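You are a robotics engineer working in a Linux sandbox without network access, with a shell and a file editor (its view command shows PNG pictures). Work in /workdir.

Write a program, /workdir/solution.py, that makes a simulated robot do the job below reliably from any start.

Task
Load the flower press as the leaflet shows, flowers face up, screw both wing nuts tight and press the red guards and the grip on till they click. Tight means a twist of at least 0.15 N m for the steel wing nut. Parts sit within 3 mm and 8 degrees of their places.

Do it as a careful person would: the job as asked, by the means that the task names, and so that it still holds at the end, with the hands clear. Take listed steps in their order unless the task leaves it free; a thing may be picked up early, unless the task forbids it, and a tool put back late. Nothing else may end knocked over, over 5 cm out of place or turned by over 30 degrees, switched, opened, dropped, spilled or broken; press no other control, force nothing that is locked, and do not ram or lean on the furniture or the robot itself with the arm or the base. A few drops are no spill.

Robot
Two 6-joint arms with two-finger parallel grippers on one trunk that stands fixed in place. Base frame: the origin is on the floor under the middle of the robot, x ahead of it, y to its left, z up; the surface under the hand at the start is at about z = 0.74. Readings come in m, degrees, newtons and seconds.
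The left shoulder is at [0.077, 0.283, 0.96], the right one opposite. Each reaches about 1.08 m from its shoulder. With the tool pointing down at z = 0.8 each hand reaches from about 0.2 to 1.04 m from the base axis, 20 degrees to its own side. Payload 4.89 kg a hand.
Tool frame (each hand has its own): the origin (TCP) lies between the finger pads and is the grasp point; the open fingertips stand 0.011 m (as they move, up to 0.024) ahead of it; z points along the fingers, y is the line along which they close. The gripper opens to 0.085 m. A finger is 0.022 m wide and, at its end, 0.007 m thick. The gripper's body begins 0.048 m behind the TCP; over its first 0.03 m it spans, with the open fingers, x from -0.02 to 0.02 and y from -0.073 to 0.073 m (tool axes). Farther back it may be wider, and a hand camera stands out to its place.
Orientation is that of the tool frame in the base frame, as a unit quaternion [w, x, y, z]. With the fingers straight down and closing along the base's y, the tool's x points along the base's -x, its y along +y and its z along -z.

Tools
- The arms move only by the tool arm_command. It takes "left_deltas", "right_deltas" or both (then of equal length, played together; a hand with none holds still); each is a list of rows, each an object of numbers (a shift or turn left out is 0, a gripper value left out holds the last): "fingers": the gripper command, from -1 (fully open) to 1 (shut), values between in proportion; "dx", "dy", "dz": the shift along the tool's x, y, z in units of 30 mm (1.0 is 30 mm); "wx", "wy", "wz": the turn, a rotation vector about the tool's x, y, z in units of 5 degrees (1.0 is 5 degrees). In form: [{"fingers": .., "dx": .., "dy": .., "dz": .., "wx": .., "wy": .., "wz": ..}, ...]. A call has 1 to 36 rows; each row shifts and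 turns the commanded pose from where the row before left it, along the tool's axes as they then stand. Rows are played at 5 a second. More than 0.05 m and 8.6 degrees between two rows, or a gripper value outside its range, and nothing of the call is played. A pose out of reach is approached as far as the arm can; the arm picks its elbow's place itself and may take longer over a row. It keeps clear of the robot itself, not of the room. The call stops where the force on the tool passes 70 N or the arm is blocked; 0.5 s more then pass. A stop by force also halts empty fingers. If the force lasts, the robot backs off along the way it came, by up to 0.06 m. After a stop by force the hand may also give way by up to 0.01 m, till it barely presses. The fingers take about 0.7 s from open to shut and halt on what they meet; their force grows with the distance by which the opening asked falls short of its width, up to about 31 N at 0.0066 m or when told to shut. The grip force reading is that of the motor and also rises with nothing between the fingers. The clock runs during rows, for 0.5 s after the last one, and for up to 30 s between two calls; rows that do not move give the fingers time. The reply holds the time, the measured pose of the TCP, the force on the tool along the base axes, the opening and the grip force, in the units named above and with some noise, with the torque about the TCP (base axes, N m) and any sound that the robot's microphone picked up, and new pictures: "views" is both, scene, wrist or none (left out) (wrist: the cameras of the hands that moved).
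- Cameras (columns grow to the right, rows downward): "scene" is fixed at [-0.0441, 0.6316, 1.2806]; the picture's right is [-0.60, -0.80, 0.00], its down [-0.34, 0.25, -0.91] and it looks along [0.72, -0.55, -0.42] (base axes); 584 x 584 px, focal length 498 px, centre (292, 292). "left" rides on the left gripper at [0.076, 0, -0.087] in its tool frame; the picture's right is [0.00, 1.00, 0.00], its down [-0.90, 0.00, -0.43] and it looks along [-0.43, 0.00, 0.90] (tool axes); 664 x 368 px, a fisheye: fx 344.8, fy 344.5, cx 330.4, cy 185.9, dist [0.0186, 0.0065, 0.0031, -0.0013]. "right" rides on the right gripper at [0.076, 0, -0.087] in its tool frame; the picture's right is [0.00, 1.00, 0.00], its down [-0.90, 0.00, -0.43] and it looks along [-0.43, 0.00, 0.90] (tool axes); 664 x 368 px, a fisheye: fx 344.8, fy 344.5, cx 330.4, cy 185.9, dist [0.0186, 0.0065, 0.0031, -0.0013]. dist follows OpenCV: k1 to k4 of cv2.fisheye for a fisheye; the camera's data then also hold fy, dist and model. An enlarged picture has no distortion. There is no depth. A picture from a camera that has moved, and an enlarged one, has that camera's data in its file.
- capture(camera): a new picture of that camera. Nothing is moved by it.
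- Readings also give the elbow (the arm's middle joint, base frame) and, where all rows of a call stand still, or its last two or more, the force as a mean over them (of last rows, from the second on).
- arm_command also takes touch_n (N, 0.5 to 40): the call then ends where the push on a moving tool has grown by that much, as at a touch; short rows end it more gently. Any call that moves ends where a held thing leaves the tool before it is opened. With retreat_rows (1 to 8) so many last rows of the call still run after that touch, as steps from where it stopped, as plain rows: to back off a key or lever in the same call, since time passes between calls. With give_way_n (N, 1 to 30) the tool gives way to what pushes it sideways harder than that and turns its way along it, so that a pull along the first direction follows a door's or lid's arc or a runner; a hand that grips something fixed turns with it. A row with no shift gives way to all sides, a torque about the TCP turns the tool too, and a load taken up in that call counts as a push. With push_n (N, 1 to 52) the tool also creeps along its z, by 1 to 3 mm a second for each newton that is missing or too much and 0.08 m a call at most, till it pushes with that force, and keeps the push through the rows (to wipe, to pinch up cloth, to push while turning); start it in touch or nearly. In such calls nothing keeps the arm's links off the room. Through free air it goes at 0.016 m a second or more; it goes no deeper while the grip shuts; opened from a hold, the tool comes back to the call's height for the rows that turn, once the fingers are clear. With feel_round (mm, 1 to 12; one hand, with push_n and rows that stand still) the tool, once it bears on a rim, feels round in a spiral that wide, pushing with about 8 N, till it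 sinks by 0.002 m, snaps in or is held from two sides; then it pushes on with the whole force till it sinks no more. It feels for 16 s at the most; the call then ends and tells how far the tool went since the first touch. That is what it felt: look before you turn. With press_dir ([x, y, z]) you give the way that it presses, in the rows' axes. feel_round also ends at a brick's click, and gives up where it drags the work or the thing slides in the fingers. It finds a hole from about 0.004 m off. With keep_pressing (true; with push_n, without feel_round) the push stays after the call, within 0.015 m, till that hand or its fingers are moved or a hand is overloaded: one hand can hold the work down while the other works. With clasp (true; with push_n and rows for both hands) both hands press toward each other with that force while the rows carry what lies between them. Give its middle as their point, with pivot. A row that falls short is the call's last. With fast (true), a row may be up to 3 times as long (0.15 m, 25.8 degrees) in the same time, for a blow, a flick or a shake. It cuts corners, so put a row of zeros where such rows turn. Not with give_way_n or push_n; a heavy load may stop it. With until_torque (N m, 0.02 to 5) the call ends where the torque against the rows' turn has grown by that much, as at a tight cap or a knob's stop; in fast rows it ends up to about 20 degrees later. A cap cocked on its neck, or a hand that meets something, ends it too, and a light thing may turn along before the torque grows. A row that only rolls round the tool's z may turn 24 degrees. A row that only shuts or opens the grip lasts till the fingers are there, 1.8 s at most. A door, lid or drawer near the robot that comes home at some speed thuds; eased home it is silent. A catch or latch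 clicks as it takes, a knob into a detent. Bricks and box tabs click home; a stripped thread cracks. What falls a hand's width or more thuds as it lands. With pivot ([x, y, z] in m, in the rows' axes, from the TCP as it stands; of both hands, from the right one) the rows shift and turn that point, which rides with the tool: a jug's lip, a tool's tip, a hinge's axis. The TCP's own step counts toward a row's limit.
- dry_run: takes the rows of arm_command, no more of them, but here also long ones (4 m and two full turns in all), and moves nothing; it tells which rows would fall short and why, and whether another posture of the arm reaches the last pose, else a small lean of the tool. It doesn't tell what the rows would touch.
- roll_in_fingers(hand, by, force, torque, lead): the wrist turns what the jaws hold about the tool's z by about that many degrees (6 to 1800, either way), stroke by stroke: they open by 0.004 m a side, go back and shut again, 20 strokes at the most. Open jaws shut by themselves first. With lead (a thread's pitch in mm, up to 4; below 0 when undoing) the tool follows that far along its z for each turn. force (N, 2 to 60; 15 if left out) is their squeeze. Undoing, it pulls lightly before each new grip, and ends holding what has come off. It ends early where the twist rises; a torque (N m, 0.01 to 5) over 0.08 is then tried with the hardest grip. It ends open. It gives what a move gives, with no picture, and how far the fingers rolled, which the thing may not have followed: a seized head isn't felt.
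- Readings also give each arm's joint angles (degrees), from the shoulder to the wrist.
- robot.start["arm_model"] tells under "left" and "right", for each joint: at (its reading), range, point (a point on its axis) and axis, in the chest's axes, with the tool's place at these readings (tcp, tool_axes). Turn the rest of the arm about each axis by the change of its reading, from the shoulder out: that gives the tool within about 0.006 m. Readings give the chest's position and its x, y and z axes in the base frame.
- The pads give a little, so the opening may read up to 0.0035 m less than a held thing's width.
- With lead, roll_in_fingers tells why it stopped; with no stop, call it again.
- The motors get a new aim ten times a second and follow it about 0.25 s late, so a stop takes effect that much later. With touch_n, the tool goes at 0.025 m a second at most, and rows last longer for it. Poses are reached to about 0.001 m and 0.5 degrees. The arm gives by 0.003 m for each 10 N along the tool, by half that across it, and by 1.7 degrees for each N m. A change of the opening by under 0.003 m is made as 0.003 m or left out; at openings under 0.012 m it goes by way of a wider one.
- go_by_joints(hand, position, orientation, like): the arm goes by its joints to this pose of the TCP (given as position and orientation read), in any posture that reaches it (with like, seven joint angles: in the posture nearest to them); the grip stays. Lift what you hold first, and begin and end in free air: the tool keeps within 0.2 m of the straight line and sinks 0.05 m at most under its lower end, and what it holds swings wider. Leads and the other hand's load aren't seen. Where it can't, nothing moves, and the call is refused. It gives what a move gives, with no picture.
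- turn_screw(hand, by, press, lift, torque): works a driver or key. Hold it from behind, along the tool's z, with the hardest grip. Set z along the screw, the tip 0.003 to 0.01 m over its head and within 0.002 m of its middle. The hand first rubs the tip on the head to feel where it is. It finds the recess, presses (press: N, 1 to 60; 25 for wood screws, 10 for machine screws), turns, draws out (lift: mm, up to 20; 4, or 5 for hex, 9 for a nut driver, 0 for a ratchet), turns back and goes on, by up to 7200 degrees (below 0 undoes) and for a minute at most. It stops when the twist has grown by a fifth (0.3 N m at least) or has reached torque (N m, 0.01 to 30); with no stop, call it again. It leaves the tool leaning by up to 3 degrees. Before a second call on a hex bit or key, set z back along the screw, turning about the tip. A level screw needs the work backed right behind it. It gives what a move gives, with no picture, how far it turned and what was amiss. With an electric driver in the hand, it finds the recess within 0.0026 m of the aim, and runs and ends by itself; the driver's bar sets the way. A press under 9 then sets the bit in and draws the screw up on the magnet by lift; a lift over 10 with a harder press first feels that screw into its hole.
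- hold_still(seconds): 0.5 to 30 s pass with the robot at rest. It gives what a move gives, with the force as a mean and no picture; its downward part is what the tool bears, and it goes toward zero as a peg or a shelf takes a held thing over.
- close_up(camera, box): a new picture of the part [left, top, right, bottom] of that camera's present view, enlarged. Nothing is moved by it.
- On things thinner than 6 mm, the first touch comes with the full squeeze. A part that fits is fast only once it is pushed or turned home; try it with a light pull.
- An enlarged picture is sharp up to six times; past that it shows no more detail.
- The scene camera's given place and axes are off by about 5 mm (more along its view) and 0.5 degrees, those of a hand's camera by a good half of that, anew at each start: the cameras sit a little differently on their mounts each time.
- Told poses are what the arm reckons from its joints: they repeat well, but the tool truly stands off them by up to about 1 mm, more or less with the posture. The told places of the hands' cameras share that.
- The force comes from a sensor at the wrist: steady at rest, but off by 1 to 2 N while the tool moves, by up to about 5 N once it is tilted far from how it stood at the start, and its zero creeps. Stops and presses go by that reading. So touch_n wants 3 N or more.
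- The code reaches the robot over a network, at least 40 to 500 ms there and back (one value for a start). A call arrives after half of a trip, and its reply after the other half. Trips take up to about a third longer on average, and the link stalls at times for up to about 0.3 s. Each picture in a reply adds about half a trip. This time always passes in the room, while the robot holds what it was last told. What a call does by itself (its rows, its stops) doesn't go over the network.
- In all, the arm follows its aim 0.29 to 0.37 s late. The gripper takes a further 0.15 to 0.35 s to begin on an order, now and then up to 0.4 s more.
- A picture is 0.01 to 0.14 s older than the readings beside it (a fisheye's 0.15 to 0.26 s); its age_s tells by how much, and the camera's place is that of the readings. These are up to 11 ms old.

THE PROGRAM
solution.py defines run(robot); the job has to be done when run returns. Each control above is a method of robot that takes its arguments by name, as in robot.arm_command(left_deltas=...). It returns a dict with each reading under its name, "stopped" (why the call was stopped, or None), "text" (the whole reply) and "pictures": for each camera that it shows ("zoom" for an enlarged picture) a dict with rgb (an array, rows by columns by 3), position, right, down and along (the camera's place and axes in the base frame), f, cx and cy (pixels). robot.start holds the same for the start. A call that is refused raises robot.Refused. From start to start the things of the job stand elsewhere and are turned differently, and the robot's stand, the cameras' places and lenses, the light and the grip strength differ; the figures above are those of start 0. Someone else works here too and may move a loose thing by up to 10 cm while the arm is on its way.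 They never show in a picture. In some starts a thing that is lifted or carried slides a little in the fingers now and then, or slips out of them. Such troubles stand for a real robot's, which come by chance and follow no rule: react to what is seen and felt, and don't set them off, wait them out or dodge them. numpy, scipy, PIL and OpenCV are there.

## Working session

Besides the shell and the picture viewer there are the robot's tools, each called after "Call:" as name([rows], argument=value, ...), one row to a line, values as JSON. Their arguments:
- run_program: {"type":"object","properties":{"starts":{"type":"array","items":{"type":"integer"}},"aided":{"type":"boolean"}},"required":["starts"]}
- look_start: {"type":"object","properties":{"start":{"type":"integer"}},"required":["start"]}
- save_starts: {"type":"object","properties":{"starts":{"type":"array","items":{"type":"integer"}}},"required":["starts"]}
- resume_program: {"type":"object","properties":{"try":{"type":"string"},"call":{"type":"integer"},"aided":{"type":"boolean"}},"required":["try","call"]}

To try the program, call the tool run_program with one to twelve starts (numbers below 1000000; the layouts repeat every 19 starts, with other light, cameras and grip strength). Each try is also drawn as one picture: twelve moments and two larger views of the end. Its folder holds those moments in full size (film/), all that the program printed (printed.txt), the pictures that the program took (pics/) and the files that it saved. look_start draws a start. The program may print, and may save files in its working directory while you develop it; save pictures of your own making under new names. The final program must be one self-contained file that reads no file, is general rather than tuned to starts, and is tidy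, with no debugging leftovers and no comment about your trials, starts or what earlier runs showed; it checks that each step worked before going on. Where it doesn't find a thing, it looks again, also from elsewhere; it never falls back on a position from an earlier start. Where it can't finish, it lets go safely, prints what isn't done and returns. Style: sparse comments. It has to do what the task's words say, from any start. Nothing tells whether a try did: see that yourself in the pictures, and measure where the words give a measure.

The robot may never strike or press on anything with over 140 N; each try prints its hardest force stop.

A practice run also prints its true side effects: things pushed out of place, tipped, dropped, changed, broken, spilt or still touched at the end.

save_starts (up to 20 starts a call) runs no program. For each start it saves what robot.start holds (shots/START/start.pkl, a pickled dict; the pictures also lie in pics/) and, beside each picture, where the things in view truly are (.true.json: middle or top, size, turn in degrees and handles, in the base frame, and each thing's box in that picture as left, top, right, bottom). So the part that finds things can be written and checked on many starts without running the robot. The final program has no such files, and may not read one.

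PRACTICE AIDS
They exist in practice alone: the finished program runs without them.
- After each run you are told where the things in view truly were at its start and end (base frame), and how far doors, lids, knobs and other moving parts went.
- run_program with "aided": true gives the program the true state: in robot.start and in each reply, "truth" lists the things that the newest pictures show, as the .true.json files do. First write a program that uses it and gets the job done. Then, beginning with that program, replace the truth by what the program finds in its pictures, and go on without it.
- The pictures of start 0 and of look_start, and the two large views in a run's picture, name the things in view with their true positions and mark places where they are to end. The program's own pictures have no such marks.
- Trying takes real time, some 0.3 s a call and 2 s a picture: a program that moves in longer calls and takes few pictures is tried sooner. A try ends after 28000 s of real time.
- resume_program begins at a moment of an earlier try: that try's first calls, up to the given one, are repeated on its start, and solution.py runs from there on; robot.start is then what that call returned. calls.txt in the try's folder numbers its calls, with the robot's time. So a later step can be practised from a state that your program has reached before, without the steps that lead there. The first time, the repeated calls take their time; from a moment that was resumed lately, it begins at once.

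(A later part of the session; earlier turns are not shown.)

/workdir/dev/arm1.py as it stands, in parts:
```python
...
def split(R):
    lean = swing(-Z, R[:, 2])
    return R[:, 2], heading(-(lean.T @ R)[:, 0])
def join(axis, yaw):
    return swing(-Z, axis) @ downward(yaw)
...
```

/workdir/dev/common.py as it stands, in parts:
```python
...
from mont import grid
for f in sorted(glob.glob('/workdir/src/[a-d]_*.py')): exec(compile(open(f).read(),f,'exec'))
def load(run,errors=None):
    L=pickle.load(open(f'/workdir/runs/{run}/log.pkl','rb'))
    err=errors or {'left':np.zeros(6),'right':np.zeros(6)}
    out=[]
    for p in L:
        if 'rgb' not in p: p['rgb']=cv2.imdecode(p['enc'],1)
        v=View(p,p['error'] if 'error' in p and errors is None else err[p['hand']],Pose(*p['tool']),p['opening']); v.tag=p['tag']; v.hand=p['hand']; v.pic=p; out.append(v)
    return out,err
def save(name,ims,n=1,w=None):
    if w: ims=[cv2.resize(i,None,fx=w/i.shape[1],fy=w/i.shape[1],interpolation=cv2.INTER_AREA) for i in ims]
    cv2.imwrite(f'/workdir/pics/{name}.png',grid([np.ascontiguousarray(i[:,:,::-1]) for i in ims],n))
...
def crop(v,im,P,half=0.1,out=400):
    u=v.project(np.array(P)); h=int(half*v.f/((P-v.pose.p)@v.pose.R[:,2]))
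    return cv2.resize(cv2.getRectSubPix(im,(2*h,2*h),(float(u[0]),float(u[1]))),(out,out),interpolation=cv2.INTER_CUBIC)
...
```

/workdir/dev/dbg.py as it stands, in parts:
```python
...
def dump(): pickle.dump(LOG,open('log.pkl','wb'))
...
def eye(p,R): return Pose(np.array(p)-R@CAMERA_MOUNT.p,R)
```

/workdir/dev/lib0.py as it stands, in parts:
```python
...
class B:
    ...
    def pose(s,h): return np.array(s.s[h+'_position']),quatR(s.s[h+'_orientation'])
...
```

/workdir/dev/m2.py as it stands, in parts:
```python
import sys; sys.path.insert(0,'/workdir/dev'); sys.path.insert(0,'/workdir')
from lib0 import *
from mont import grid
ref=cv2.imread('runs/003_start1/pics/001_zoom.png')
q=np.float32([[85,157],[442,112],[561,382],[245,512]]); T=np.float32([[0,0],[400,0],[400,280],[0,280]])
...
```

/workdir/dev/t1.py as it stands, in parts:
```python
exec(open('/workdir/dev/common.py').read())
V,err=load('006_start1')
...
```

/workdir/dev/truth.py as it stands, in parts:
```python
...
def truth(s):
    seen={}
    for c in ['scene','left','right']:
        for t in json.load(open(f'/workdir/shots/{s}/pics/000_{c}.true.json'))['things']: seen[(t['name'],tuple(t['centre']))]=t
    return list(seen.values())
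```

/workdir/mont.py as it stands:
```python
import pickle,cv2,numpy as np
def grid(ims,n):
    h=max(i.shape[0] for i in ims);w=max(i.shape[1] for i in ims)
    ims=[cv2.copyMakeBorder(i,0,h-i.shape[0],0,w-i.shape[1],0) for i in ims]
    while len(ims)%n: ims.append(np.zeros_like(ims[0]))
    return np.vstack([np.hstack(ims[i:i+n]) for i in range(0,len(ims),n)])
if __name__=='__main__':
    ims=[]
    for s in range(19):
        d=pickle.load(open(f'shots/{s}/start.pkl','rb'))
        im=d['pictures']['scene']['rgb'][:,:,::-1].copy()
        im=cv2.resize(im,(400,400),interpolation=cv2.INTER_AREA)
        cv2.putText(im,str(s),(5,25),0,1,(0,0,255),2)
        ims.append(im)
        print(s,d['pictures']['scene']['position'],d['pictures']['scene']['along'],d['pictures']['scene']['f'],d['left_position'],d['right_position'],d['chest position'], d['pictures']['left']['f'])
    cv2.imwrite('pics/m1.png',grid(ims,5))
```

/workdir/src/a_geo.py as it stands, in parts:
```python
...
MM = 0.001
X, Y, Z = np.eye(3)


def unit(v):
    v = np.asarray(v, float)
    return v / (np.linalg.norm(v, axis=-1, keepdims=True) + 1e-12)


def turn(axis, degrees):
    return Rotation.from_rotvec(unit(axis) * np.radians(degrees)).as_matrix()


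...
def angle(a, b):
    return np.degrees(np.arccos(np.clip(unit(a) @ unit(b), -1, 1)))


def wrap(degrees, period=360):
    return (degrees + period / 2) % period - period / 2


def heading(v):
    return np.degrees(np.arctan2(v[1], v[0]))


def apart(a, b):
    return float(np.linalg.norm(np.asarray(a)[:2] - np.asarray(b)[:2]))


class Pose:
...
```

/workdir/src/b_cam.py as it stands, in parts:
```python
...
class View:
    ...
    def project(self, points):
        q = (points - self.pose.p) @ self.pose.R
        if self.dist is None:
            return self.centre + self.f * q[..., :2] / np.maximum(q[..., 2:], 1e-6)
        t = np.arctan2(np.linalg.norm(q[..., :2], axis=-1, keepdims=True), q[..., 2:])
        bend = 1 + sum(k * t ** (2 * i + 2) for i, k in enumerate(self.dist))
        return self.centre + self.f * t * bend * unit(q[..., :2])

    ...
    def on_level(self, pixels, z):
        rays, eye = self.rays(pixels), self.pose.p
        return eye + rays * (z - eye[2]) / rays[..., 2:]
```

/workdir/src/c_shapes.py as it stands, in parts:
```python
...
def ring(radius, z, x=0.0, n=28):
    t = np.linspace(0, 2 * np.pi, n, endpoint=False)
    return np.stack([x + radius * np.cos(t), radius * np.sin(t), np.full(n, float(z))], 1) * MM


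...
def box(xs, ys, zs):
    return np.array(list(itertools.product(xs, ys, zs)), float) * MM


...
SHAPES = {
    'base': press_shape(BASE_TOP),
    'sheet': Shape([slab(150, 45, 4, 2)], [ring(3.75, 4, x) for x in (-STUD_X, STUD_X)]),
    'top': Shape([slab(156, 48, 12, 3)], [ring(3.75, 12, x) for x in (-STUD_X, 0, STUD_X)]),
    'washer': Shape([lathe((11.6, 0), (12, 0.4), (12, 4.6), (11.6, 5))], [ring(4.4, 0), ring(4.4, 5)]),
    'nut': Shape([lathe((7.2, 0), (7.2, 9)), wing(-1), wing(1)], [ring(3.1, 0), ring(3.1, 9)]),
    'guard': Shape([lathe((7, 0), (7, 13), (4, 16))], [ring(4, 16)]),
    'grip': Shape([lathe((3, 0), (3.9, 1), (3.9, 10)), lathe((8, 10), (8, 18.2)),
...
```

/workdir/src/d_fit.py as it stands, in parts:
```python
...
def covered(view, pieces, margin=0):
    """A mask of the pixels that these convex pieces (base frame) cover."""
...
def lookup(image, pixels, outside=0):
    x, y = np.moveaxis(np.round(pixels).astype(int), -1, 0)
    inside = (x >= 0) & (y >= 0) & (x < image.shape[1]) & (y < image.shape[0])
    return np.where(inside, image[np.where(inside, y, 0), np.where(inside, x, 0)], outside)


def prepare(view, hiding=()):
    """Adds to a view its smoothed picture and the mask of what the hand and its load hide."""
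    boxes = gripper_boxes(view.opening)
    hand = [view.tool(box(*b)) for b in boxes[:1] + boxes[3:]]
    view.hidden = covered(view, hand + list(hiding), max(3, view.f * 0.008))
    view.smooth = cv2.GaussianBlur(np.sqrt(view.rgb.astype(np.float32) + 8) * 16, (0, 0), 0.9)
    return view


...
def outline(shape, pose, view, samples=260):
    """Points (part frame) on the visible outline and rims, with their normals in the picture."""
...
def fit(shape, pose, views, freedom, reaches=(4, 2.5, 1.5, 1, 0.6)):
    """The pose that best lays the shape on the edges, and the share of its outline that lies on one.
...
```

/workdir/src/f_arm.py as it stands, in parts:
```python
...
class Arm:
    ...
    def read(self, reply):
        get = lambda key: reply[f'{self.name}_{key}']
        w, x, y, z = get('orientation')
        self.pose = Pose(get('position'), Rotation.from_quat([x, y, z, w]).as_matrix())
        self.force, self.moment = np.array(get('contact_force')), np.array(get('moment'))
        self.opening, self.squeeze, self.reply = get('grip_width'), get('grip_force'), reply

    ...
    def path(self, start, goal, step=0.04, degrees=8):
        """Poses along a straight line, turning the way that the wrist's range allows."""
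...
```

```bash
cd /workdir && df -h . | tail -1; nproc; free -g | head -2; mkdir -p data; for d in runs/037_* runs/038_*; do s=${d##*start}; cp $d/log.pkl data/$((s%19)).pkl; done; rm -rf runs/03[78]_*/pics; cat >> dev/common.py <<'E'
def loadf(path,errors=None):
    L=pickle.load(open(path,'rb')); out=[]
    for p in L:
        p['rgb']=cv2.imdecode(p['enc'],1)
        v=View(p,p['error'] if errors is None else errors[p['hand']],Pose(*p['tool']),p['opening']); v.tag=p['tag']; v.hand=p['hand']; v.pic=p; out.append(prepare(v))
    return out
E
cat > dev/t2.py <<'E'
exec(open('/workdir/dev/common.py').read())
ims=[]
for s in map(int,sys.argv[1:]):
    V=[v for v in loadf(f'/workdir/data/{s}.pkl') if v.tag=='survey']
    xs=np.arange(1.15,.42,-.0018); ys=np.arange(.68,-.68,-.0018)
    G=np.stack(np.broadcast_arrays(xs[:,None],ys[None],.752),-1)
    best=np.zeros(G.shape[:2]); im=np.zeros(G.shape,np.uint8)
    for v in V:
        u=v.project(G); ok=~lookup(v.hidden,u,True); w=ok*-unit(G-v.pose.p)[...,2]
        o=cv2.remap(v.rgb,u.astype(np.float32),None,cv2.INTER_LINEAR); m=w>best; im[m]=o[m]; best=np.maximum(best,w)
    cv2.putText(im,str(s),(5,20),0,.7,(255,0,255),2); ims.append(im)
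save('a',ims,2)
E
python3 dev/t2.py 0 3 6 10 13 17
```

```text
/dev/vda        252G  2.4G   79G   3% /
2
               total        used        free      shared  buff/cache   available
Mem:               3           0           3           0           0           3
```

View /workdir/pics/a.png

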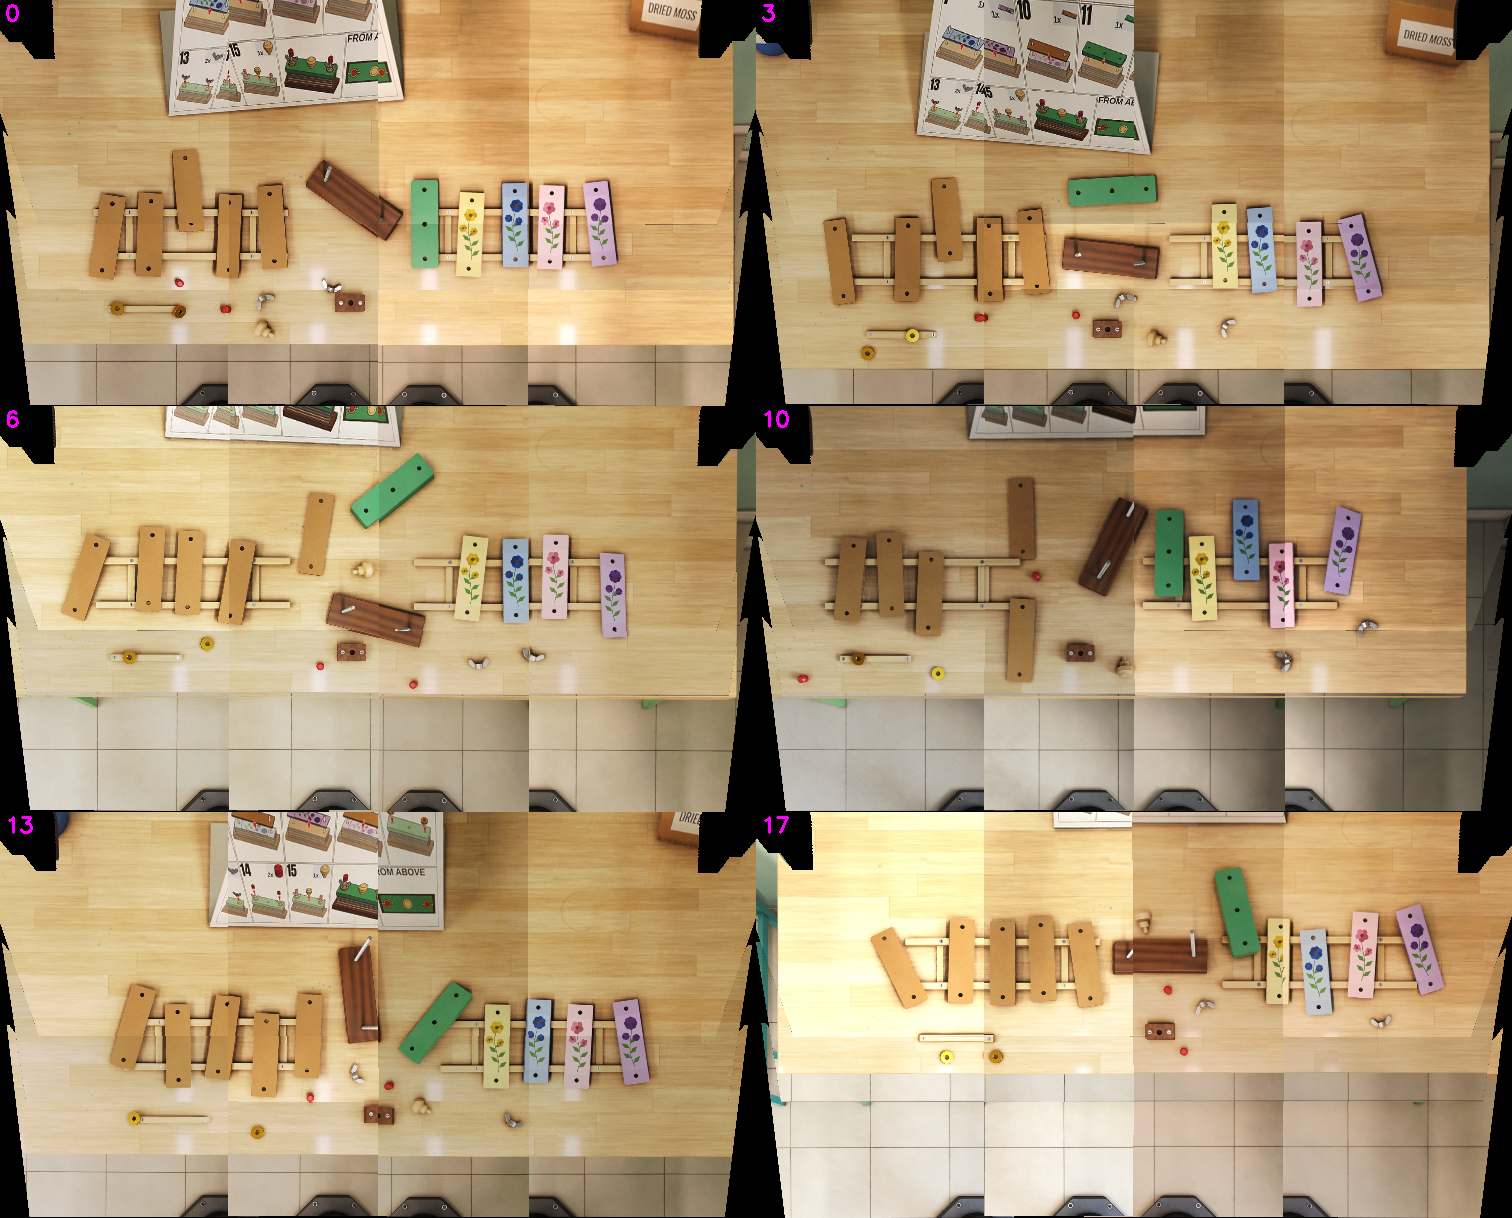

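```bash
cd /workdir && cat > src/e_find.py <<'E'


# ---------------------------------------------------------------- finding things

BINS = 12


def gradients(image):
    """Edge strength (0 to 1, soft shadows left out) and the direction across the edge."""
    gx, gy = (cv2.Sobel(image, cv2.CV_32F, dx, 1 - dx, scale=1 / 8) for dx in (1, 0))
    product = lambda a, b: 3 * np.sum(a * b, 2) - 8 * a.mean(2) * b.mean(2)
    along, across = product(gx, gx) - product(gy, gy), 2 * product(gx, gy)
    strength = np.hypot(along, across) ** 0.5
    strength = np.maximum(strength - 0.7 * cv2.GaussianBlur(strength, (0, 0), 2.5), 0)
    return strength ** 2 / (strength ** 2 + 4), np.arctan2(across, along) / 2


def edge_channels(view):
    """Maps of about 1 mm a pixel that tell how near an edge of each direction is, and their scale."""
    if view.channels is None:
        scale = min(1, (view.pose.p[2] - TABLE) / MM / view.f)
        strength, direction = gradients(cv2.resize(view.smooth, None, fx=scale, fy=scale, interpolation=cv2.INTER_AREA))
        maps = [strength * np.cos(direction - k * np.pi / BINS) ** 12 for k in range(BINS)]
        maps = [cv2.GaussianBlur(cv2.dilate(m, np.ones((3, 3))), (0, 0), 1.0) for m in maps]
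        view.channels = np.stack(maps, -1).astype(np.float16), scale
    return view.channels


def sees(view, points):
    return ~lookup(view.hidden, view.project(points), True)


def from_above(view, image, grid):
    return cv2.remap(image, view.project(grid).astype(np.float32), None, cv2.INTER_LINEAR)


def level_grid(centre, reach, z, step):
    steps = np.arange(-reach, reach + step / 2, step)
    return np.stack(np.broadcast_arrays(centre[0] + steps[None], centre[1] + steps[:, None], z), -1)


def aimed_at(view, z):
    return view.on_level(np.array(view.rgb.shape[1::-1]) / 2, z)


def peaks(score, size, floor, most):
    rows, columns = np.nonzero((score == cv2.dilate(score, np.ones((size, size)))) & (score > floor))
    return sorted(zip(rows, columns), key=lambda at: -score[at])[:most]


def oblongs(view, shape, z):
    """Poses at which the view shows an outline about the size of this flat shape's upper face."""
    step, (length, width, height) = 1.5 * MM, np.ptp(shape.pieces[0], axis=0)
    grid = level_grid(aimed_at(view, z), 0.27, z, step)
    seen = cv2.erode(sees(view, grid).astype(np.float32), np.ones((5, 5)))
    strength, direction = gradients(from_above(view, cv2.GaussianBlur(view.smooth, (0, 0), 0.6), grid))
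    n = len(grid)
    best, best_yaw = np.zeros((n, n), np.float32), np.zeros((n, n))
    for yaw in range(0, 180, 3):
        rotation = cv2.getRotationMatrix2D(((n - 1) / 2, (n - 1) / 2), yaw, 1)
        score = 1
        for axis, span, gap, slack, power in ((0, length, width, 5, 1.0), (1, width, length, 9, 0.5)):
            across = np.cos(direction - np.radians(yaw + 90 - 90 * axis)).astype(np.float32) ** 2
            response = cv2.warpAffine(strength * (across * across) ** 4 * seen + 0.12 * (1 - seen), rotation, (n, n))
            order = 1 if axis == 0 else -1
            response = cv2.blur(cv2.dilate(response, np.ones((3, 1)[::order])), (int(0.85 * span / step) | 1, 1)[::order])
            response = 0.8 * cv2.dilate(response, np.ones((slack - 2, 1)[::order])) + 0.2 * response
            half = round(gap / 2 / step)
            score = score * (np.roll(response, half, axis) * np.roll(response, -half, axis)) ** (power / 3)
        score = cv2.warpAffine(score, rotation, (n, n), flags=cv2.INTER_LINEAR | cv2.WARP_INVERSE_MAP)
        best_yaw[score > best] = yaw
        best = np.maximum(best, score)
    return [(best[at], Pose(grid[at] - height * Z, turn(Z, best_yaw[at]))) for at in peaks(best * seen, 17, 0.4, 10)]


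def search(shape, pose, views, spread, rounds=3, count=500):
    """The pose within the spread (mm and degrees along and about the part's axes) whose outline meets most edges."""
    random, spread, score = np.random.default_rng(0), np.array(spread, float), 0.0
    for _ in range(rounds):
        middle = pose * Pose(shape.middle)
        steps = random.uniform(-1, 1, (count, 6)) * spread * (np.arange(count) > 0)[:, None]
        turns = middle.R @ Rotation.from_rotvec(np.radians(steps[:, 3:])).as_matrix()
        places = middle(steps[:, :3] * MM)
        total, weight = np.zeros(count), 15.0
        for view in views:
            points, normals = outline(shape, pose, view, 50)
            channels, scale = edge_channels(view)
            pixels = view.project((points - shape.middle) @ turns.transpose(0, 2, 1) + places[:, None])
            x, y = np.moveaxis(np.clip(pixels * scale + scale / 2, 0, np.array(channels.shape[1::-1]) - 1).astype(int), -1, 0)
            bins = np.round(np.arctan2(normals[:, 1], normals[:, 0]) / np.pi * BINS).astype(int) % BINS
            total += channels[y, x, bins].sum(1, dtype=np.float32)
            weight += len(points)
        k = total.argmax()
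        pose, score, spread = Pose(places[k], turns[k]) * Pose(-shape.middle), total[k] / weight, spread / 2
    return pose, score
E
python3 - <<'E'
import re
p='/workdir/src/d_fit.py'; s=open(p).read()
s=s.replace("""(0, 0), 0.9)
    return view""","""(0, 0), 0.9)
    view.channels = None
    return view""")
open(p,'w').write(s)
p='/workdir/src/a_geo.py'; s=open(p).read()
s=s.replace("X, Y, Z = np.eye(3)\n","X, Y, Z = np.eye(3)\nTABLE = 0.74\n")
open(p,'w').write(s)
p='/workdir/dev/common.py'; s=open(p).read()
s=s.replace("[a-d]_*.py","[a-e]_*.py")+"\nsys.path.insert(0,'/workdir/dev')\nfrom truth import truth\n"
open(p,'w').write(s)
E
cat > dev/t3.py <<'E'
exec(open('/workdir/dev/common.py').read())
for s in map(int,sys.argv[1:]):
    V=[v for v in loadf(f'/workdir/data/{s}.pkl') if v.tag=='survey']; T=[t for t in truth(s) if t['size'][0]>.1]
    t0=time.time(); C=[c for v in V for c in oblongs(v,SHAPES['sheet'],.754)]; t1=time.time()-t0
    used=set(); line=[]
    for t in T:
        m=[i for i,c in enumerate(C) if apart(c[1].p,t['centre'])<.015 and abs(wrap(heading(c[1].R[:,0])-t['yaw'],180))<8]; used|=set(m)
        line.append('%s%d:%.2f'%(t['name'][-4],len(m),max([C[i][0] for i in m],default=0)))
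    print(s,'%.1fs'%t1,' '.join(line),'| false',len(C)-len(used),np.round(sorted([C[i][0] for i in range(len(C)) if i not in used])[::-1][:5],2))
E
python3 dev/t3.py 0 3 6 10 13 17
```

```text
0 5.2s b4:0.55 i2:0.82 t3:0.98 i2:0.87 t2:0.93 i3:0.80 t2:0.99 i2:0.86 t3:0.98 i2:0.85  3:0.97 | false 87 [0.74 0.73 0.72 0.7  0.69]
3 5.0s b3:0.69 i2:0.84 t4:0.96 i3:0.92 t2:0.95 i3:0.81 t4:0.98 i2:0.87 t2:0.99 i2:0.85  5:0.98 | false 80 [0.71 0.7  0.7  0.69 0.67]
6 4.8s b4:0.50 i2:0.80 t5:0.98 i3:0.84 t3:0.92 i3:0.81 t4:0.99 i2:0.84 t3:0.95 i3:0.87  3:0.96 | false 72 [0.66 0.62 0.62 0.6  0.59]
10 4.2s b3:0.49 i3:0.81 t4:0.98 i2:0.83 t3:0.95 i3:0.81 t2:0.99 i3:0.78 t2:0.94 i3:0.75  3:0.98 | false 70 [0.74 0.71 0.67 0.66 0.65]
13 4.3s b3:0.78 i3:0.79 t2:0.96 i2:0.86 t3:0.96 i2:0.83 t3:0.98 i2:0.87 t3:0.98 i3:0.77  3:0.87 | false 80 [0.74 0.74 0.73 0.72 0.62]
17 4.6s b3:0.60 i2:0.79 t2:0.96 i2:0.72 t2:0.95 i3:0.84 t3:0.97 i3:0.85 t2:0.95 i2:0.85  2:0.94 | false 59 [0.94 0.93 0.92 0.92 0.91]/workdir/src/e_find.py:69: RuntimeWarning: invalid value encountered in power
  score = score * (np.roll(response, half, axis) * np.roll(response, -half, axis)) ** (power / 3)
```

```bash
cd /workdir && sed -i 's|score = score \* (np.roll(response, half, axis) \* np.roll(response, -half, axis)) \*\* (power / 3)|score = score * np.abs(np.roll(response, half, axis) * np.roll(response, -half, axis)) ** (power / 3)|' src/e_find.py && cat > dev/t4.py <<'E'
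exec(open('/workdir/dev/common.py').read())
import multiprocessing as mp
cv2.setNumThreads(1)
def job(s):
    V=[v for v in loadf(f'/workdir/data/{s}.pkl') if v.tag=='survey']; T=truth(s); out=[]
    front=min(t['centre'][0] for t in T)
    for v in V:
        px=np.stack(np.meshgrid(np.arange(4,664,8),np.arange(4,664,8)),-1).reshape(-1,2); g=v.on_level(px,.74); ok=(g[:,0]>front)&(g[:,0]<front+.45)&(abs(g[:,1])<.65)&~lookup(v.hidden,px)
        v.wood=np.median(v.rgb[px[ok,1],px[ok,0]],0) if ok.sum()>300 else None
    k=0
    for t in T:
        if t['size'][0]<.1: continue
        kind={'base':'base',' top':'top'}.get(t['name'][-4:],'sheet'); sh=SHAPES[kind]
        c=np.array(t['centre']); P=Pose(c,turn(Z,t['yaw']))*Pose(-sh.middle)
        vs=[v for v in V if sees(v,P(sh.pieces[0])).mean()>.7]
        t0=time.time(); P1,s1=search(sh,P,vs,[6,4,8,20,8,3] if kind!='base' else [6,6,3,1,1,3]); t1=time.time(); P2,q=fit(sh,P1,vs,[3,3,3,5,3,2],(2.5,1.5,1)); t2=time.time()
        h=sh.pieces[0][:,2].max()/MM
        pts=box(np.arange(-48,49,2),np.arange(-18,19,2),(h,)); cols=[]
        for v in vs:
            u=v.project(P2(pts)); ok=sees(v,P2(pts)); ui=np.clip(u.round().astype(int),0,663); cols.append((v.rgb[ui[:,1],ui[:,0]],ok,v.wood,v.hand))
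        out.append(dict(s=s,name=t['name'],c=c,tilt=t['tilt'],P=(P2.p,P2.R),s1=s1,q=q,n=len(vs),t=(t1-t0,t2-t1),cols=cols,mid=P2(sh.middle),pts=pts))
    return out
if __name__=='__main__':
    R=[r for o in mp.Pool(2).map(job,range(19)) for r in o]; pickle.dump(R,open('/workdir/data/plates.pkl','wb'))
    for nm in ('divider','blotter','top','base'):
        X_=[r for r in R if nm in r['name']]
        print(nm,len(X_),'s1',np.percentile([r['s1'] for r in X_],[0,10,50]).round(2),'q',np.percentile([r['q'] for r in X_],[0,10,50]).round(2),'err',np.percentile([np.linalg.norm(r['mid']-r['c'])*1000 for r in X_],[50,90,100]).round(1),'tilt err',np.percentile([abs(angle(r['P'][1][:,2],Z)-r['tilt']) for r in X_],[50,90,100]).round(1),'t',np.mean([r['t'] for r in X_],0).round(2),'n',min(r['n'] for r in X_))
E
export OMP_NUM_THREADS=1 OPENBLAS_NUM_THREADS=1; time python3 dev/t4.py
```

```text
divider 95 s1 [0.   0.65 0.73] q [0.   0.61 0.8 ] err [3.9 6.2 9.4] tilt err [1.6 5.  8.7] t [0.12 0.01] n 0
blotter 76 s1 [0.65 0.76 0.82] q [0.52 0.62 0.88] err [ 4.5  7.9 15.3] tilt err [0.8 3.  7.7] t [0.16 0.01] n 1
top 19 s1 [0.75 0.76 0.81] q [0.63 0.67 0.85] err [ 5.1  9.1 12.9] tilt err [0.7 2.7 3.3] t [0.06 0.01] n 1
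base 19 s1 [0.59 0.64 0.75] q [0.39 0.42 0.66] err [4.1 6.  6.5] tilt err [0.4 1.  1.6] t [0.65 0.03] n 1
real	0m23.652s
user	0m44.662s
sys	0m0.434s
```

```bash
cd /workdir && cat > dev/t5.py <<'E'
import pickle,numpy as np
R=pickle.load(open('/workdir/data/plates.pkl','rb'))
print([(r['s'],r['c']) for r in R if r['n']==0])
F={}
def uv(c): c=np.log(np.array(c,float)+8); return np.array([c[0]-c[1],c[2]-c[1],c[1]])
order={}
for s in range(19):
    B=sorted([r for r in R if r['s']==s and 'blotter' in r['name']],key=lambda r:-r['c'][1])
    for r,n in zip(B,['yellow','blue','pink','purple']): r['name']=n
for r in R:
    for col,ok,wood,hand in r['cols']:
        col=col.astype(float); paper=np.median(col[ok],0); L=np.log(col+8); d=L-np.log(paper+8); far=np.linalg.norm(d,axis=1)
        x=r['pts'][:,0]*1000*np.sign(r['P'][1][0,0])
        m=ok&(far>.2); head=m&(x>12); leaf=m&(x<-10)
        f=np.r_[uv(paper),uv(paper)-uv(wood) if wood is not None else [np.nan]*3,m.sum()/ok.sum(),np.median(d[head],0) if head.sum()>10 else [np.nan]*3,np.median(d[leaf],0) if leaf.sum()>10 else [np.nan]*3]
        F.setdefault(r['name'],[]).append(f)
    for col,ok,wood,hand in r['cols']:
        if wood is not None: F.setdefault('wood',[]).append(np.r_[uv(wood),[np.nan]*10])
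np.set_printoptions(precision=2,suppress=True,linewidth=200)
import warnings; warnings.simplefilter('ignore')
for k,v in F.items(): print(k,len(v)); print(np.nanpercentile(v,[0,50,100],axis=0))
E
python3 dev/t5.py
```

```text
[(2, array([0.809, 0.271, 0.752]))]
flower press base 55
[[ 0.39 -0.5   3.74  0.13 -0.53 -1.4   0.15 -0.88 -0.46 -0.19 -0.19 -0.17 -0.15]
 [ 0.51 -0.43  4.19  0.42 -0.22 -0.9   0.28 -0.16 -0.14 -0.13  0.08  0.11  0.09]
 [ 0.57 -0.32  4.42  1.1   0.19 -0.07  0.69  0.18  0.15  0.13  0.17  0.19  0.3 ]]
wood 485
[[-0.59 -1.24  3.83   nan   nan   nan   nan   nan   nan   nan   nan   nan   nan]
 [ 0.1  -0.21  5.08   nan   nan   nan   nan   nan   nan   nan   nan   nan   nan]
 [ 0.53  0.12  5.57   nan   nan   nan   nan   nan   nan   nan   nan   nan   nan]]
corrugated divider 210
[[ 0.15 -0.65  3.74 -0.23 -0.59 -1.17  0.   -1.4  -1.27 -0.91 -0.71 -0.78 -0.85]
 [ 0.29 -0.57  4.92  0.21 -0.38 -0.25  0.   -0.1  -0.13 -0.16  0.09  0.12  0.15]
 [ 0.4  -0.15  5.31  0.68  0.67  0.93  0.51 -0.08 -0.11 -0.14  1.34  1.17  0.72]]
pink 41
[[ 0.06 -0.04  5.04 -0.19  0.1  -0.05  0.21 -0.41 -0.8  -0.71 -0.97 -0.52 -1.18]
 [ 0.11  0.01  5.29  0.01  0.23  0.22  0.29 -0.21 -0.69 -0.55 -0.71 -0.38 -0.91]
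 [ 0.24  0.07  5.49  0.13  0.46  0.78  0.37 -0.14 -0.58 -0.42  0.07  0.14  0.12]]
yellow 50
[[-0.01 -0.51  5.13 -0.3  -0.57  0.06  0.   -0.28 -0.4  -1.52 -0.96 -0.84 -1.06]
 [ 0.05 -0.32  5.34 -0.06 -0.08  0.34  0.31 -0.14 -0.25 -1.39 -0.73 -0.43 -0.83]
 [ 0.11 -0.17  5.53  0.16  0.13  0.94  0.37 -0.1  -0.16 -1.1  -0.29 -0.21 -0.16]]
blue 53
[[-0.41  0.    4.23 -0.48  0.11 -0.8   0.   -1.49 -1.17 -0.79 -0.69 -0.43 -1.15]
 [-0.09  0.08  5.21 -0.21  0.33  0.19  0.31 -1.35 -1.01 -0.48 -0.56 -0.31 -0.87]
 [-0.01  0.58  5.43 -0.12  0.75  0.78  0.95  0.21  0.13  0.16 -0.04 -0.04 -0.16]]
purple 36
[[ 0.05  0.09  4.82 -0.08  0.19 -0.23  0.04 -0.98 -1.29 -0.78 -0.91 -0.39 -1.18]
 [ 0.13  0.15  5.08  0.03  0.37  0.02  0.32 -0.85 -1.2  -0.58 -0.68 -0.29 -0.9 ]
 [ 0.22  0.25  5.31  0.11  0.6   0.38  0.36 -0.72 -1.08 -0.43 -0.34 -0.21 -0.34]]
flower press top 40
[[-0.76 -0.52  4.69 -0.99 -0.57 -0.47  0.02 -0.18 -0.11 -0.16  0.14  0.06  0.11]
 [-0.58 -0.4   5.07 -0.7  -0.14 -0.03  0.02 -0.14 -0.08 -0.14  0.16  0.09  0.14]
 [-0.26 -0.21  5.34 -0.34  0.13  0.69  0.35 -0.14 -0.07 -0.12  0.19  0.12  0.18]]
```

```bash
cd /workdir && cat > dev/t6.py <<'E'
exec(open('/workdir/dev/common.py').read())
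R=pickle.load(open('/workdir/data/plates.pkl','rb'))
def uv(c): c=np.log(np.array(c,float)+8); return np.array([c[0]-c[1],c[2]-c[1],c[1]])
bad={}
for r in R:
    for col,ok,wood,hand in r['cols']:
        if wood is not None and (uv(wood)[0]<0.03 or uv(wood)[1]>-.12 or uv(wood)[2]<4.6): bad[(r['s'],hand,tuple(wood))]=1
print(list(bad)[:30])
V=[v for v in loadf('/workdir/data/2.pkl') if v.tag=='survey']
save('a',[v.rgb for v in V],6,250)
E
python3 dev/t6.py
```

```text
[(0, 'left', (np.float64(50.0), np.float64(71.0), np.float64(39.0))), (0, 'left', (np.float64(87.0), np.float64(71.0), np.float64(54.0))), (1, 'right', (np.float64(156.0), np.float64(176.0), np.float64(193.0))), (2, 'left', (np.float64(65.0), np.float64(101.0), np.float64(54.0))), (2, 'right', (np.float64(233.0), np.float64(210.0), np.float64(215.0))), (2, 'left', (np.float64(154.0), np.float64(146.0), np.float64(133.0))), (3, 'left', (np.float64(49.0), np.float64(46.0), np.float64(42.0))), (5, 'right', (np.float64(149.0), np.float64(163.0), np.float64(185.0))), (5, 'left', (np.float64(123.0), np.float64(69.0), np.float64(28.0))), (6, 'left', (np.float64(250.0), np.float64(251.0), np.float64(249.0))), (6, 'left', (np.float64(187.0), np.float64(180.0), np.float64(161.0))), (7, 'left', (np.float64(115.0), np.float64(177.0), np.float64(141.0))), (7, 'left', (np.float64(166.0), np.float64(161.0), np.float64(146.0))), (7, 'right', (np.float64(153.0), np.float64(153.0), np.float64(141.0))), (7, 'right', (np.float64(166.0), np.float64(163.0), np.float64(148.0))), (7, 'left', (np.float64(181.0), np.float64(175.0), np.float64(162.0))), (8, 'left', (np.float64(197.0), np.float64(180.0), np.float64(159.0))), (8, 'left', (np.float64(90.0), np.float64(81.0), np.float64(78.0))), (9, 'left', (np.float64(78.0), np.float64(147.0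), np.float64(102.0))), (10, 'left', (np.float64(83.0), np.float64(79.0), np.float64(68.0))), (10, 'right', (np.float64(83.0), np.float64(74.0), np.float64(60.0))), (10, 'right', (np.float64(96.0), np.float64(90.0), np.float64(77.0))), (10, 'left', (np.float64(92.0), np.float64(86.0), np.float64(73.0))), (10, 'left', (np.float64(160.0), np.float64(151.0), np.float64(138.0))), (10, 'right', (np.float64(91.0), np.float64(83.0), np.float64(70.0))), (12, 'right', (np.float64(203.0), np.float64(193.0), np.float64(186.0))), (12, 'left', (np.float64(169.0), np.float64(180.0), np.float64(184.0))), (12, 'right', (np.float64(194.0), np.float64(180.0), np.float64(168.0))), (12, 'right', (np.float64(170.0), np.float64(158.0), np.float64(146.0))), (12, 'left', (np.float64(171.0), np.float64(180.0), np.float64(183.0)))]
```

View /workdir/pics/a.png

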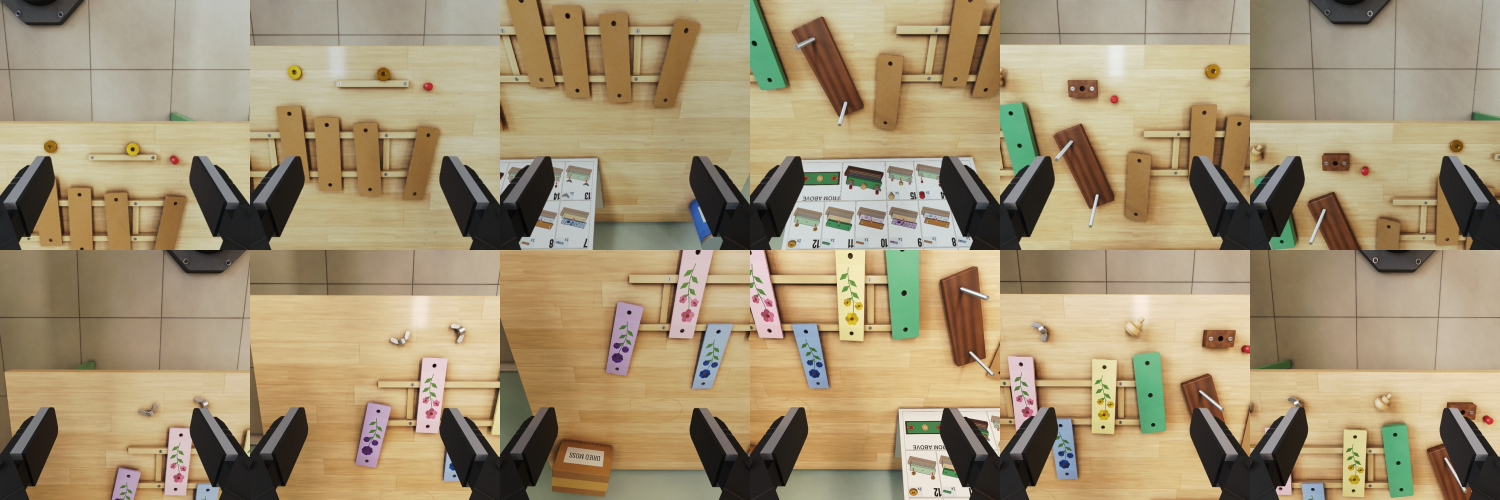

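```bash
cd /workdir && cat > dev/t7.py <<'E'
exec(open('/workdir/dev/common.py').read())
rows={'washer':[],'nut':[],'guard':[]}
for s in range(19):
    V=[v for v in loadf(f'/workdir/data/{s}.pkl') if v.tag=='survey']; T=truth(s)
    for t in T:
        for k in rows:
            if k in t['name']:
                c=np.array(t['centre']); vs=[v for v in V if sees(v,c+box((-15,15),(-15,15),(0,))).all()]
                if len(vs)<2: print(s,k,c,len(vs))
                for v in vs[::-1][:2 if k!='guard' else 1]: rows[k].append(crop(v,v.rgb,c,.026,62))
ims=rows['washer'][:72]+rows['nut'][:72]+rows['guard']
save('a',ims,24)
E
python3 dev/t7.py
```

```text
3 washer [0.544 0.401 0.75 ] 1
3 washer [0.51  0.483 0.742] 1
3 nut [ 0.559 -0.168  0.747] 1
8 washer [0.56  0.393 0.742] 1
14 nut [ 0.569 -0.468  0.747] 1
15 washer [0.524 0.424 0.742] 1
15 nut [ 0.549 -0.456  0.747] 1
16 nut [ 0.553 -0.196  0.747] 1
18 washer [0.545 0.466 0.75 ] 1
18 nut [0.567 0.121 0.747] 1
```

View /workdir/pics/a.png

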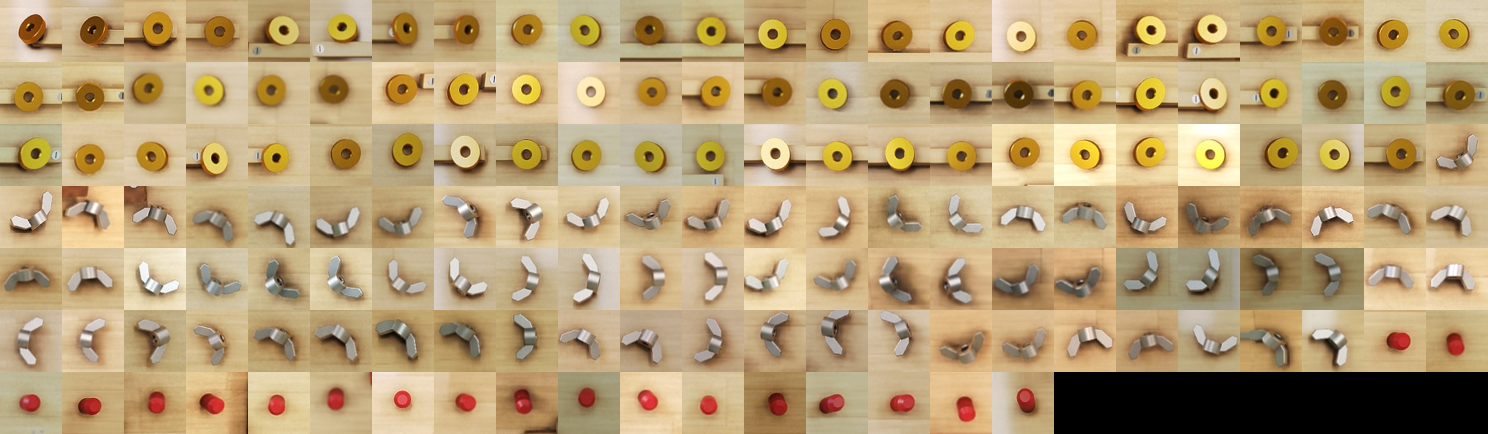

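```bash
cd /workdir && cat >> src/e_find.py <<'E'


def lumps(views, centre, reach, z, known):
    """Places on this level where edges of all directions gather, outside the known things."""
    grid = level_grid(centre, reach, z, 2 * MM)
    total, count = np.zeros(grid.shape[:2], np.float32), 0.3
    for view in views:
        channels, scale = edge_channels(view)
        blocked = view.hidden | covered(view, [piece for thing in known for piece in thing.pieces()], 4 / scale)
        clear = cv2.resize(np.float32(~blocked), channels.shape[1::-1])[..., None]
        pooled = cv2.GaussianBlur(channels.astype(np.float32) * clear, (0, 0), 7)
        roundness = cv2.resize(np.exp(np.log(pooled + 1e-3).mean(2)), view.hidden.shape[::-1])
        seen = sees(view, grid)
        total, count = total + from_above(view, roundness, grid) * seen, count + seen
    score = cv2.GaussianBlur(np.float32(total / count), (0, 0), 1.5)
    return [(score[at], grid[at]) for at in peaks(score, 11, 0.02, 45)]


def lying(yaw):
    return turn(Z, yaw) @ turn(X, 90)


YAWS = range(0, 360, 30)
RESTS = {
    'washer': [(np.eye(3), (8, 8, 6, 40, 40, 0))] + [(lying(yaw), (8, 6, 8, 15, 15, 0)) for yaw in YAWS[:6]],
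    'nut': [(lying(yaw), (8, 4, 8, 10, 15, 15)) for yaw in YAWS] + [(turn(Z, yaw), (8, 8, 4, 5, 5, 15)) for yaw in YAWS[:6]],
    'guard': [(R, (7, 7, 4, 5, 5, 0)) for R in (np.eye(3), turn(X, 180))] + [(lying(yaw), (7, 4, 7, 5, 15, 0)) for yaw in YAWS],
    'grip': [(lying(yaw), (10, 8, 10, 20, 15, 0)) for yaw in YAWS] + [(R, (9, 9, 9, 5, 5, 0)) for R in (np.eye(3), turn(X, 180))],
    'block': [(turn(Z, yaw), (12, 12, 3, 0, 0, 15)) for yaw in YAWS[:6]],
}


def match(kind, middle, views):
    """The pose of a small part whose middle is about here, and how well it agrees with the views."""
    shape = SHAPES[kind]
    rough = [search(shape, Pose(middle, R) * Pose(-shape.middle), views, spread, 1, 300) + (spread,) for R, spread in RESTS[kind]]
    finer = [search(shape, pose, views, np.array(spread) * 0.6, 2, 300) for pose, _, spread in sorted(rough, key=lambda r: -r[1])[:3]]
    return max((fit(shape, pose, views, (2, 2, 2, 8, 8, 8), (2, 1.2, 0.8)) + (score,) for pose, score in finer), key=lambda r: r[1] + r[2])
E
python3 - <<'E'
p='/workdir/src/e_find.py'; s=open(p).read()
s=s.replace("BINS = 12\n",'''BINS = 12


class Thing:
    def __init__(self, kind, pose, name=None, quality=0.0):
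        self.kind, self.pose, self.name, self.quality = kind, pose, name or kind, quality
        self.shape = SHAPES[kind]

    @property
    def middle(self):
        return self.pose(self.shape.middle)

    def pieces(self):
        return [self.pose(piece) for piece in self.shape.pieces + self.shape.screens]
''')
open(p,'w').write(s)
p='/workdir/src/c_shapes.py'; s=open(p).read()
s=s.replace("[ring(4, 16)]),","[ring(4, 16), ring(3, 0)]),")
open(p,'w').write(s)
E
cat > dev/t8.py <<'E'
exec(open('/workdir/dev/common.py').read())
import multiprocessing as mp
cv2.setNumThreads(1)
R=pickle.load(open('/workdir/data/plates.pkl','rb'))
def uv(c): c=np.log(np.array(c,float)+8); return np.stack([c[...,0]-c[...,1],c[...,2]-c[...,1],c[...,1]],-1)
def job(s):
    V=[v for v in loadf(f'/workdir/data/{s}.pkl') if v.tag=='survey']; T=truth(s); out=[]
    for v in V:
        f=uv(v.rgb[::6,::6][~v.hidden[::6,::6]]); v.wood=np.median(f[(f[:,0]>.02)&(f[:,0]<.32)&(f[:,1]<-.15)&(f[:,1]>-.56)],0)
    known=[Thing({'base':'base',' top':'top'}.get(r['name'][-4:],'sheet'),Pose(*r['P'])) for r in R if r['s']==s]
    front=np.median([k.middle[0] for k in known])-.23
    t0=time.time(); C=lumps(V,[.75,0],.64,.749,known); t1=time.time()
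    for rank,(sc,p) in enumerate(C):
        if not front<p[0]<front+.38: continue
        lab=[t['name'].split()[-1] for t in T if t['size'][0]<.1 and apart(t['centre'],p)<.014]
        vs=sorted([v for v in V if sees(v,p+box((-15,15),(-15,15),(0,))).all()],key=lambda v:np.linalg.norm(v.pose.p-p))[:3]
        if not vs: continue
        d=dict(s=s,p=p,sc=sc,rank=rank,lab=lab[0] if lab else '',im=crop(vs[0],vs[0].rgb,p,.026,62),n=len(vs),wood=[v.wood for v in vs])
        for k in RESTS:
            P,q,e=match(k,p+Z*(SHAPES[k].size[2]/2-.009)*(k=='grip'),vs); th=Thing(k,P)
            cols=[]
            for v in vs:
                m=covered(v,th.pieces())&~v.hidden; m=ndimage.binary_erosion(m)
                if m.sum()>10: cols.append(np.r_[np.median(uv(v.rgb[m]),0),v.wood])
            d[k]=(q,e,th.middle,P.R,np.array(cols))
        out.append(d)
    print(s,len(C),len(out),'%.1f %.1f'%(t1-t0,time.time()-t1),flush=True)
    return out
if __name__=='__main__':
    O=[r for o in mp.Pool(2).map(job,range(19),1) for r in o]; pickle.dump(O,open('/workdir/data/small.pkl','wb'))
E
export OMP_NUM_THREADS=1 OPENBLAS_NUM_THREADS=1; time python3 dev/t8.py | tr '\n' ';'
```

```text
0 45 15 3.7 6.7;1 45 16 4.0 7.9;3 45 11 3.5 4.2;2 45 20 3.5 8.4;4 45 16 3.4 6.3;5 45 16 3.3 6.4;6 45 20 3.3 8.8;7 45 15 3.3 6.3;8 45 12 3.7 5.4;9 45 14 3.6 5.9;11 45 16 3.8 7.5;10 45 19 3.8 9.2;13 45 12 3.8 6.2;12 45 14 3.8 7.1;15 45 11 4.0 4.4;14 45 15 3.8 6.9;16 45 14 3.9 5.9;17 45 19 3.9 9.9;18 45 7 4.2 2.7;
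real	1m41.432s
user	3m18.797s
sys	0m1.206s
```

```bash
cd /workdir && cat > dev/t9.py <<'E'
exec(open('/workdir/dev/common.py').read())
O=pickle.load(open('/workdir/data/small.pkl','rb'))
np.set_printoptions(precision=2,suppress=True,linewidth=200)
for k,n in (('washer',38),('nut',38),('guard',19)):
    P=[d for d in O if d['lab']==k]; print(k,len(P),'of',n,'lump',np.percentile([d['sc'] for d in P],[0,10,50]),'rank',max(d['rank'] for d in P),'q',np.percentile([d[k][0] for d in P],[0,10,50]),'e',np.percentile([d[k][1] for d in P],[0,10,50]))
    c=np.vstack([d[k][4] for d in P]); c=np.c_[c[:,:3],c[:,:3]-c[:,3:]]; print(np.percentile(c,[0,5,50,95,100],axis=0))
    N=[d for d in O if d['lab']!=k]; print('  others q',np.sort([d[k][0] for d in N])[::-1][:25])
print('wood',np.percentile(np.vstack([d['wood'] for d in O]),[0,5,50,95,100],axis=0))
U=sorted([d for d in O if not d['lab']],key=lambda d:-d['grip'][0]-d['grip'][1])
ims=[]
for d in U[:96]:
    im=d['im'].copy(); cv2.putText(im,'%d %d'%(d['grip'][0]*100,d['grip'][1]*100),(1,9),0,.35,(0,0,255),1); cv2.putText(im,'%d %d'%(d['s'],d['sc']*100),(1,60),0,.35,(0,0,255),1); ims.append(im)
save('a',ims,24)
E
python3 dev/t9.py
```

```text
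washer 37 of 38 lump [0.18 0.19 0.21] rank 39 q [0.42 0.49 0.69] e [0.48 0.75 0.8 ]
[[ 0.   -1.5   4.11 -0.08 -1.25 -1.05]
 [ 0.07 -1.47  4.4  -0.04 -1.22 -0.76]
 [ 0.22 -1.36  5.03  0.14 -1.11 -0.21]
 [ 0.41 -0.31  5.45  0.32 -0.04  0.21]
 [ 0.61 -0.17  5.57  0.48  0.08  0.25]]
  others q [0.93 0.81 0.76 0.76 0.75 0.74 0.71 0.71 0.7  0.67 0.67 0.65 0.64 0.64 0.64 0.63 0.62 0.61 0.61 0.61 0.6  0.59 0.59 0.58 0.58]
nut 38 of 38 lump [0.19 0.19 0.22] rank 30 q [0.47 0.52 0.71] e [0.57 0.58 0.66]
[[-0.06 -0.24  4.58 -0.18  0.01 -0.49]
 [-0.03 -0.17  4.73 -0.14  0.09 -0.38]
 [ 0.04 -0.05  5.14 -0.09  0.23 -0.02]
 [ 0.11 -0.    5.42 -0.03  0.3   0.25]
 [ 0.17  0.03  5.53  0.01  0.35  0.33]]
  others q [0.57 0.54 0.53 0.53 0.52 0.52 0.52 0.51 0.51 0.5  0.5  0.49 0.49 0.49 0.49 0.49 0.49 0.48 0.48 0.48 0.47 0.47 0.47 0.47 0.47]
guard 17 of 19 lump [0.16 0.17 0.17] rank 44 q [0.43 0.52 0.67] e [0.54 0.62 0.68]
[[ 0.4  -0.36  3.58  0.29 -0.08 -1.45]
 [ 0.95 -0.17  3.74  0.85  0.08 -1.38]
 [ 1.16 -0.08  4.03  1.06  0.21 -1.15]
 [ 1.31 -0.    4.3   1.18  0.28 -1.03]
 [ 1.34  0.02  4.53  1.22  0.33 -0.68]]
  others q [0.97 0.87 0.86 0.86 0.81 0.81 0.75 0.74 0.72 0.7  0.7  0.7  0.69 0.67 0.67 0.67 0.66 0.65 0.65 0.65 0.65 0.64 0.64 0.63 0.63]
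wood [[ 0.04 -0.45  4.86]
 [ 0.08 -0.38  4.98]
 [ 0.12 -0.28  5.21]
 [ 0.19 -0.22  5.36]
 [ 0.25 -0.19  5.49]]
```

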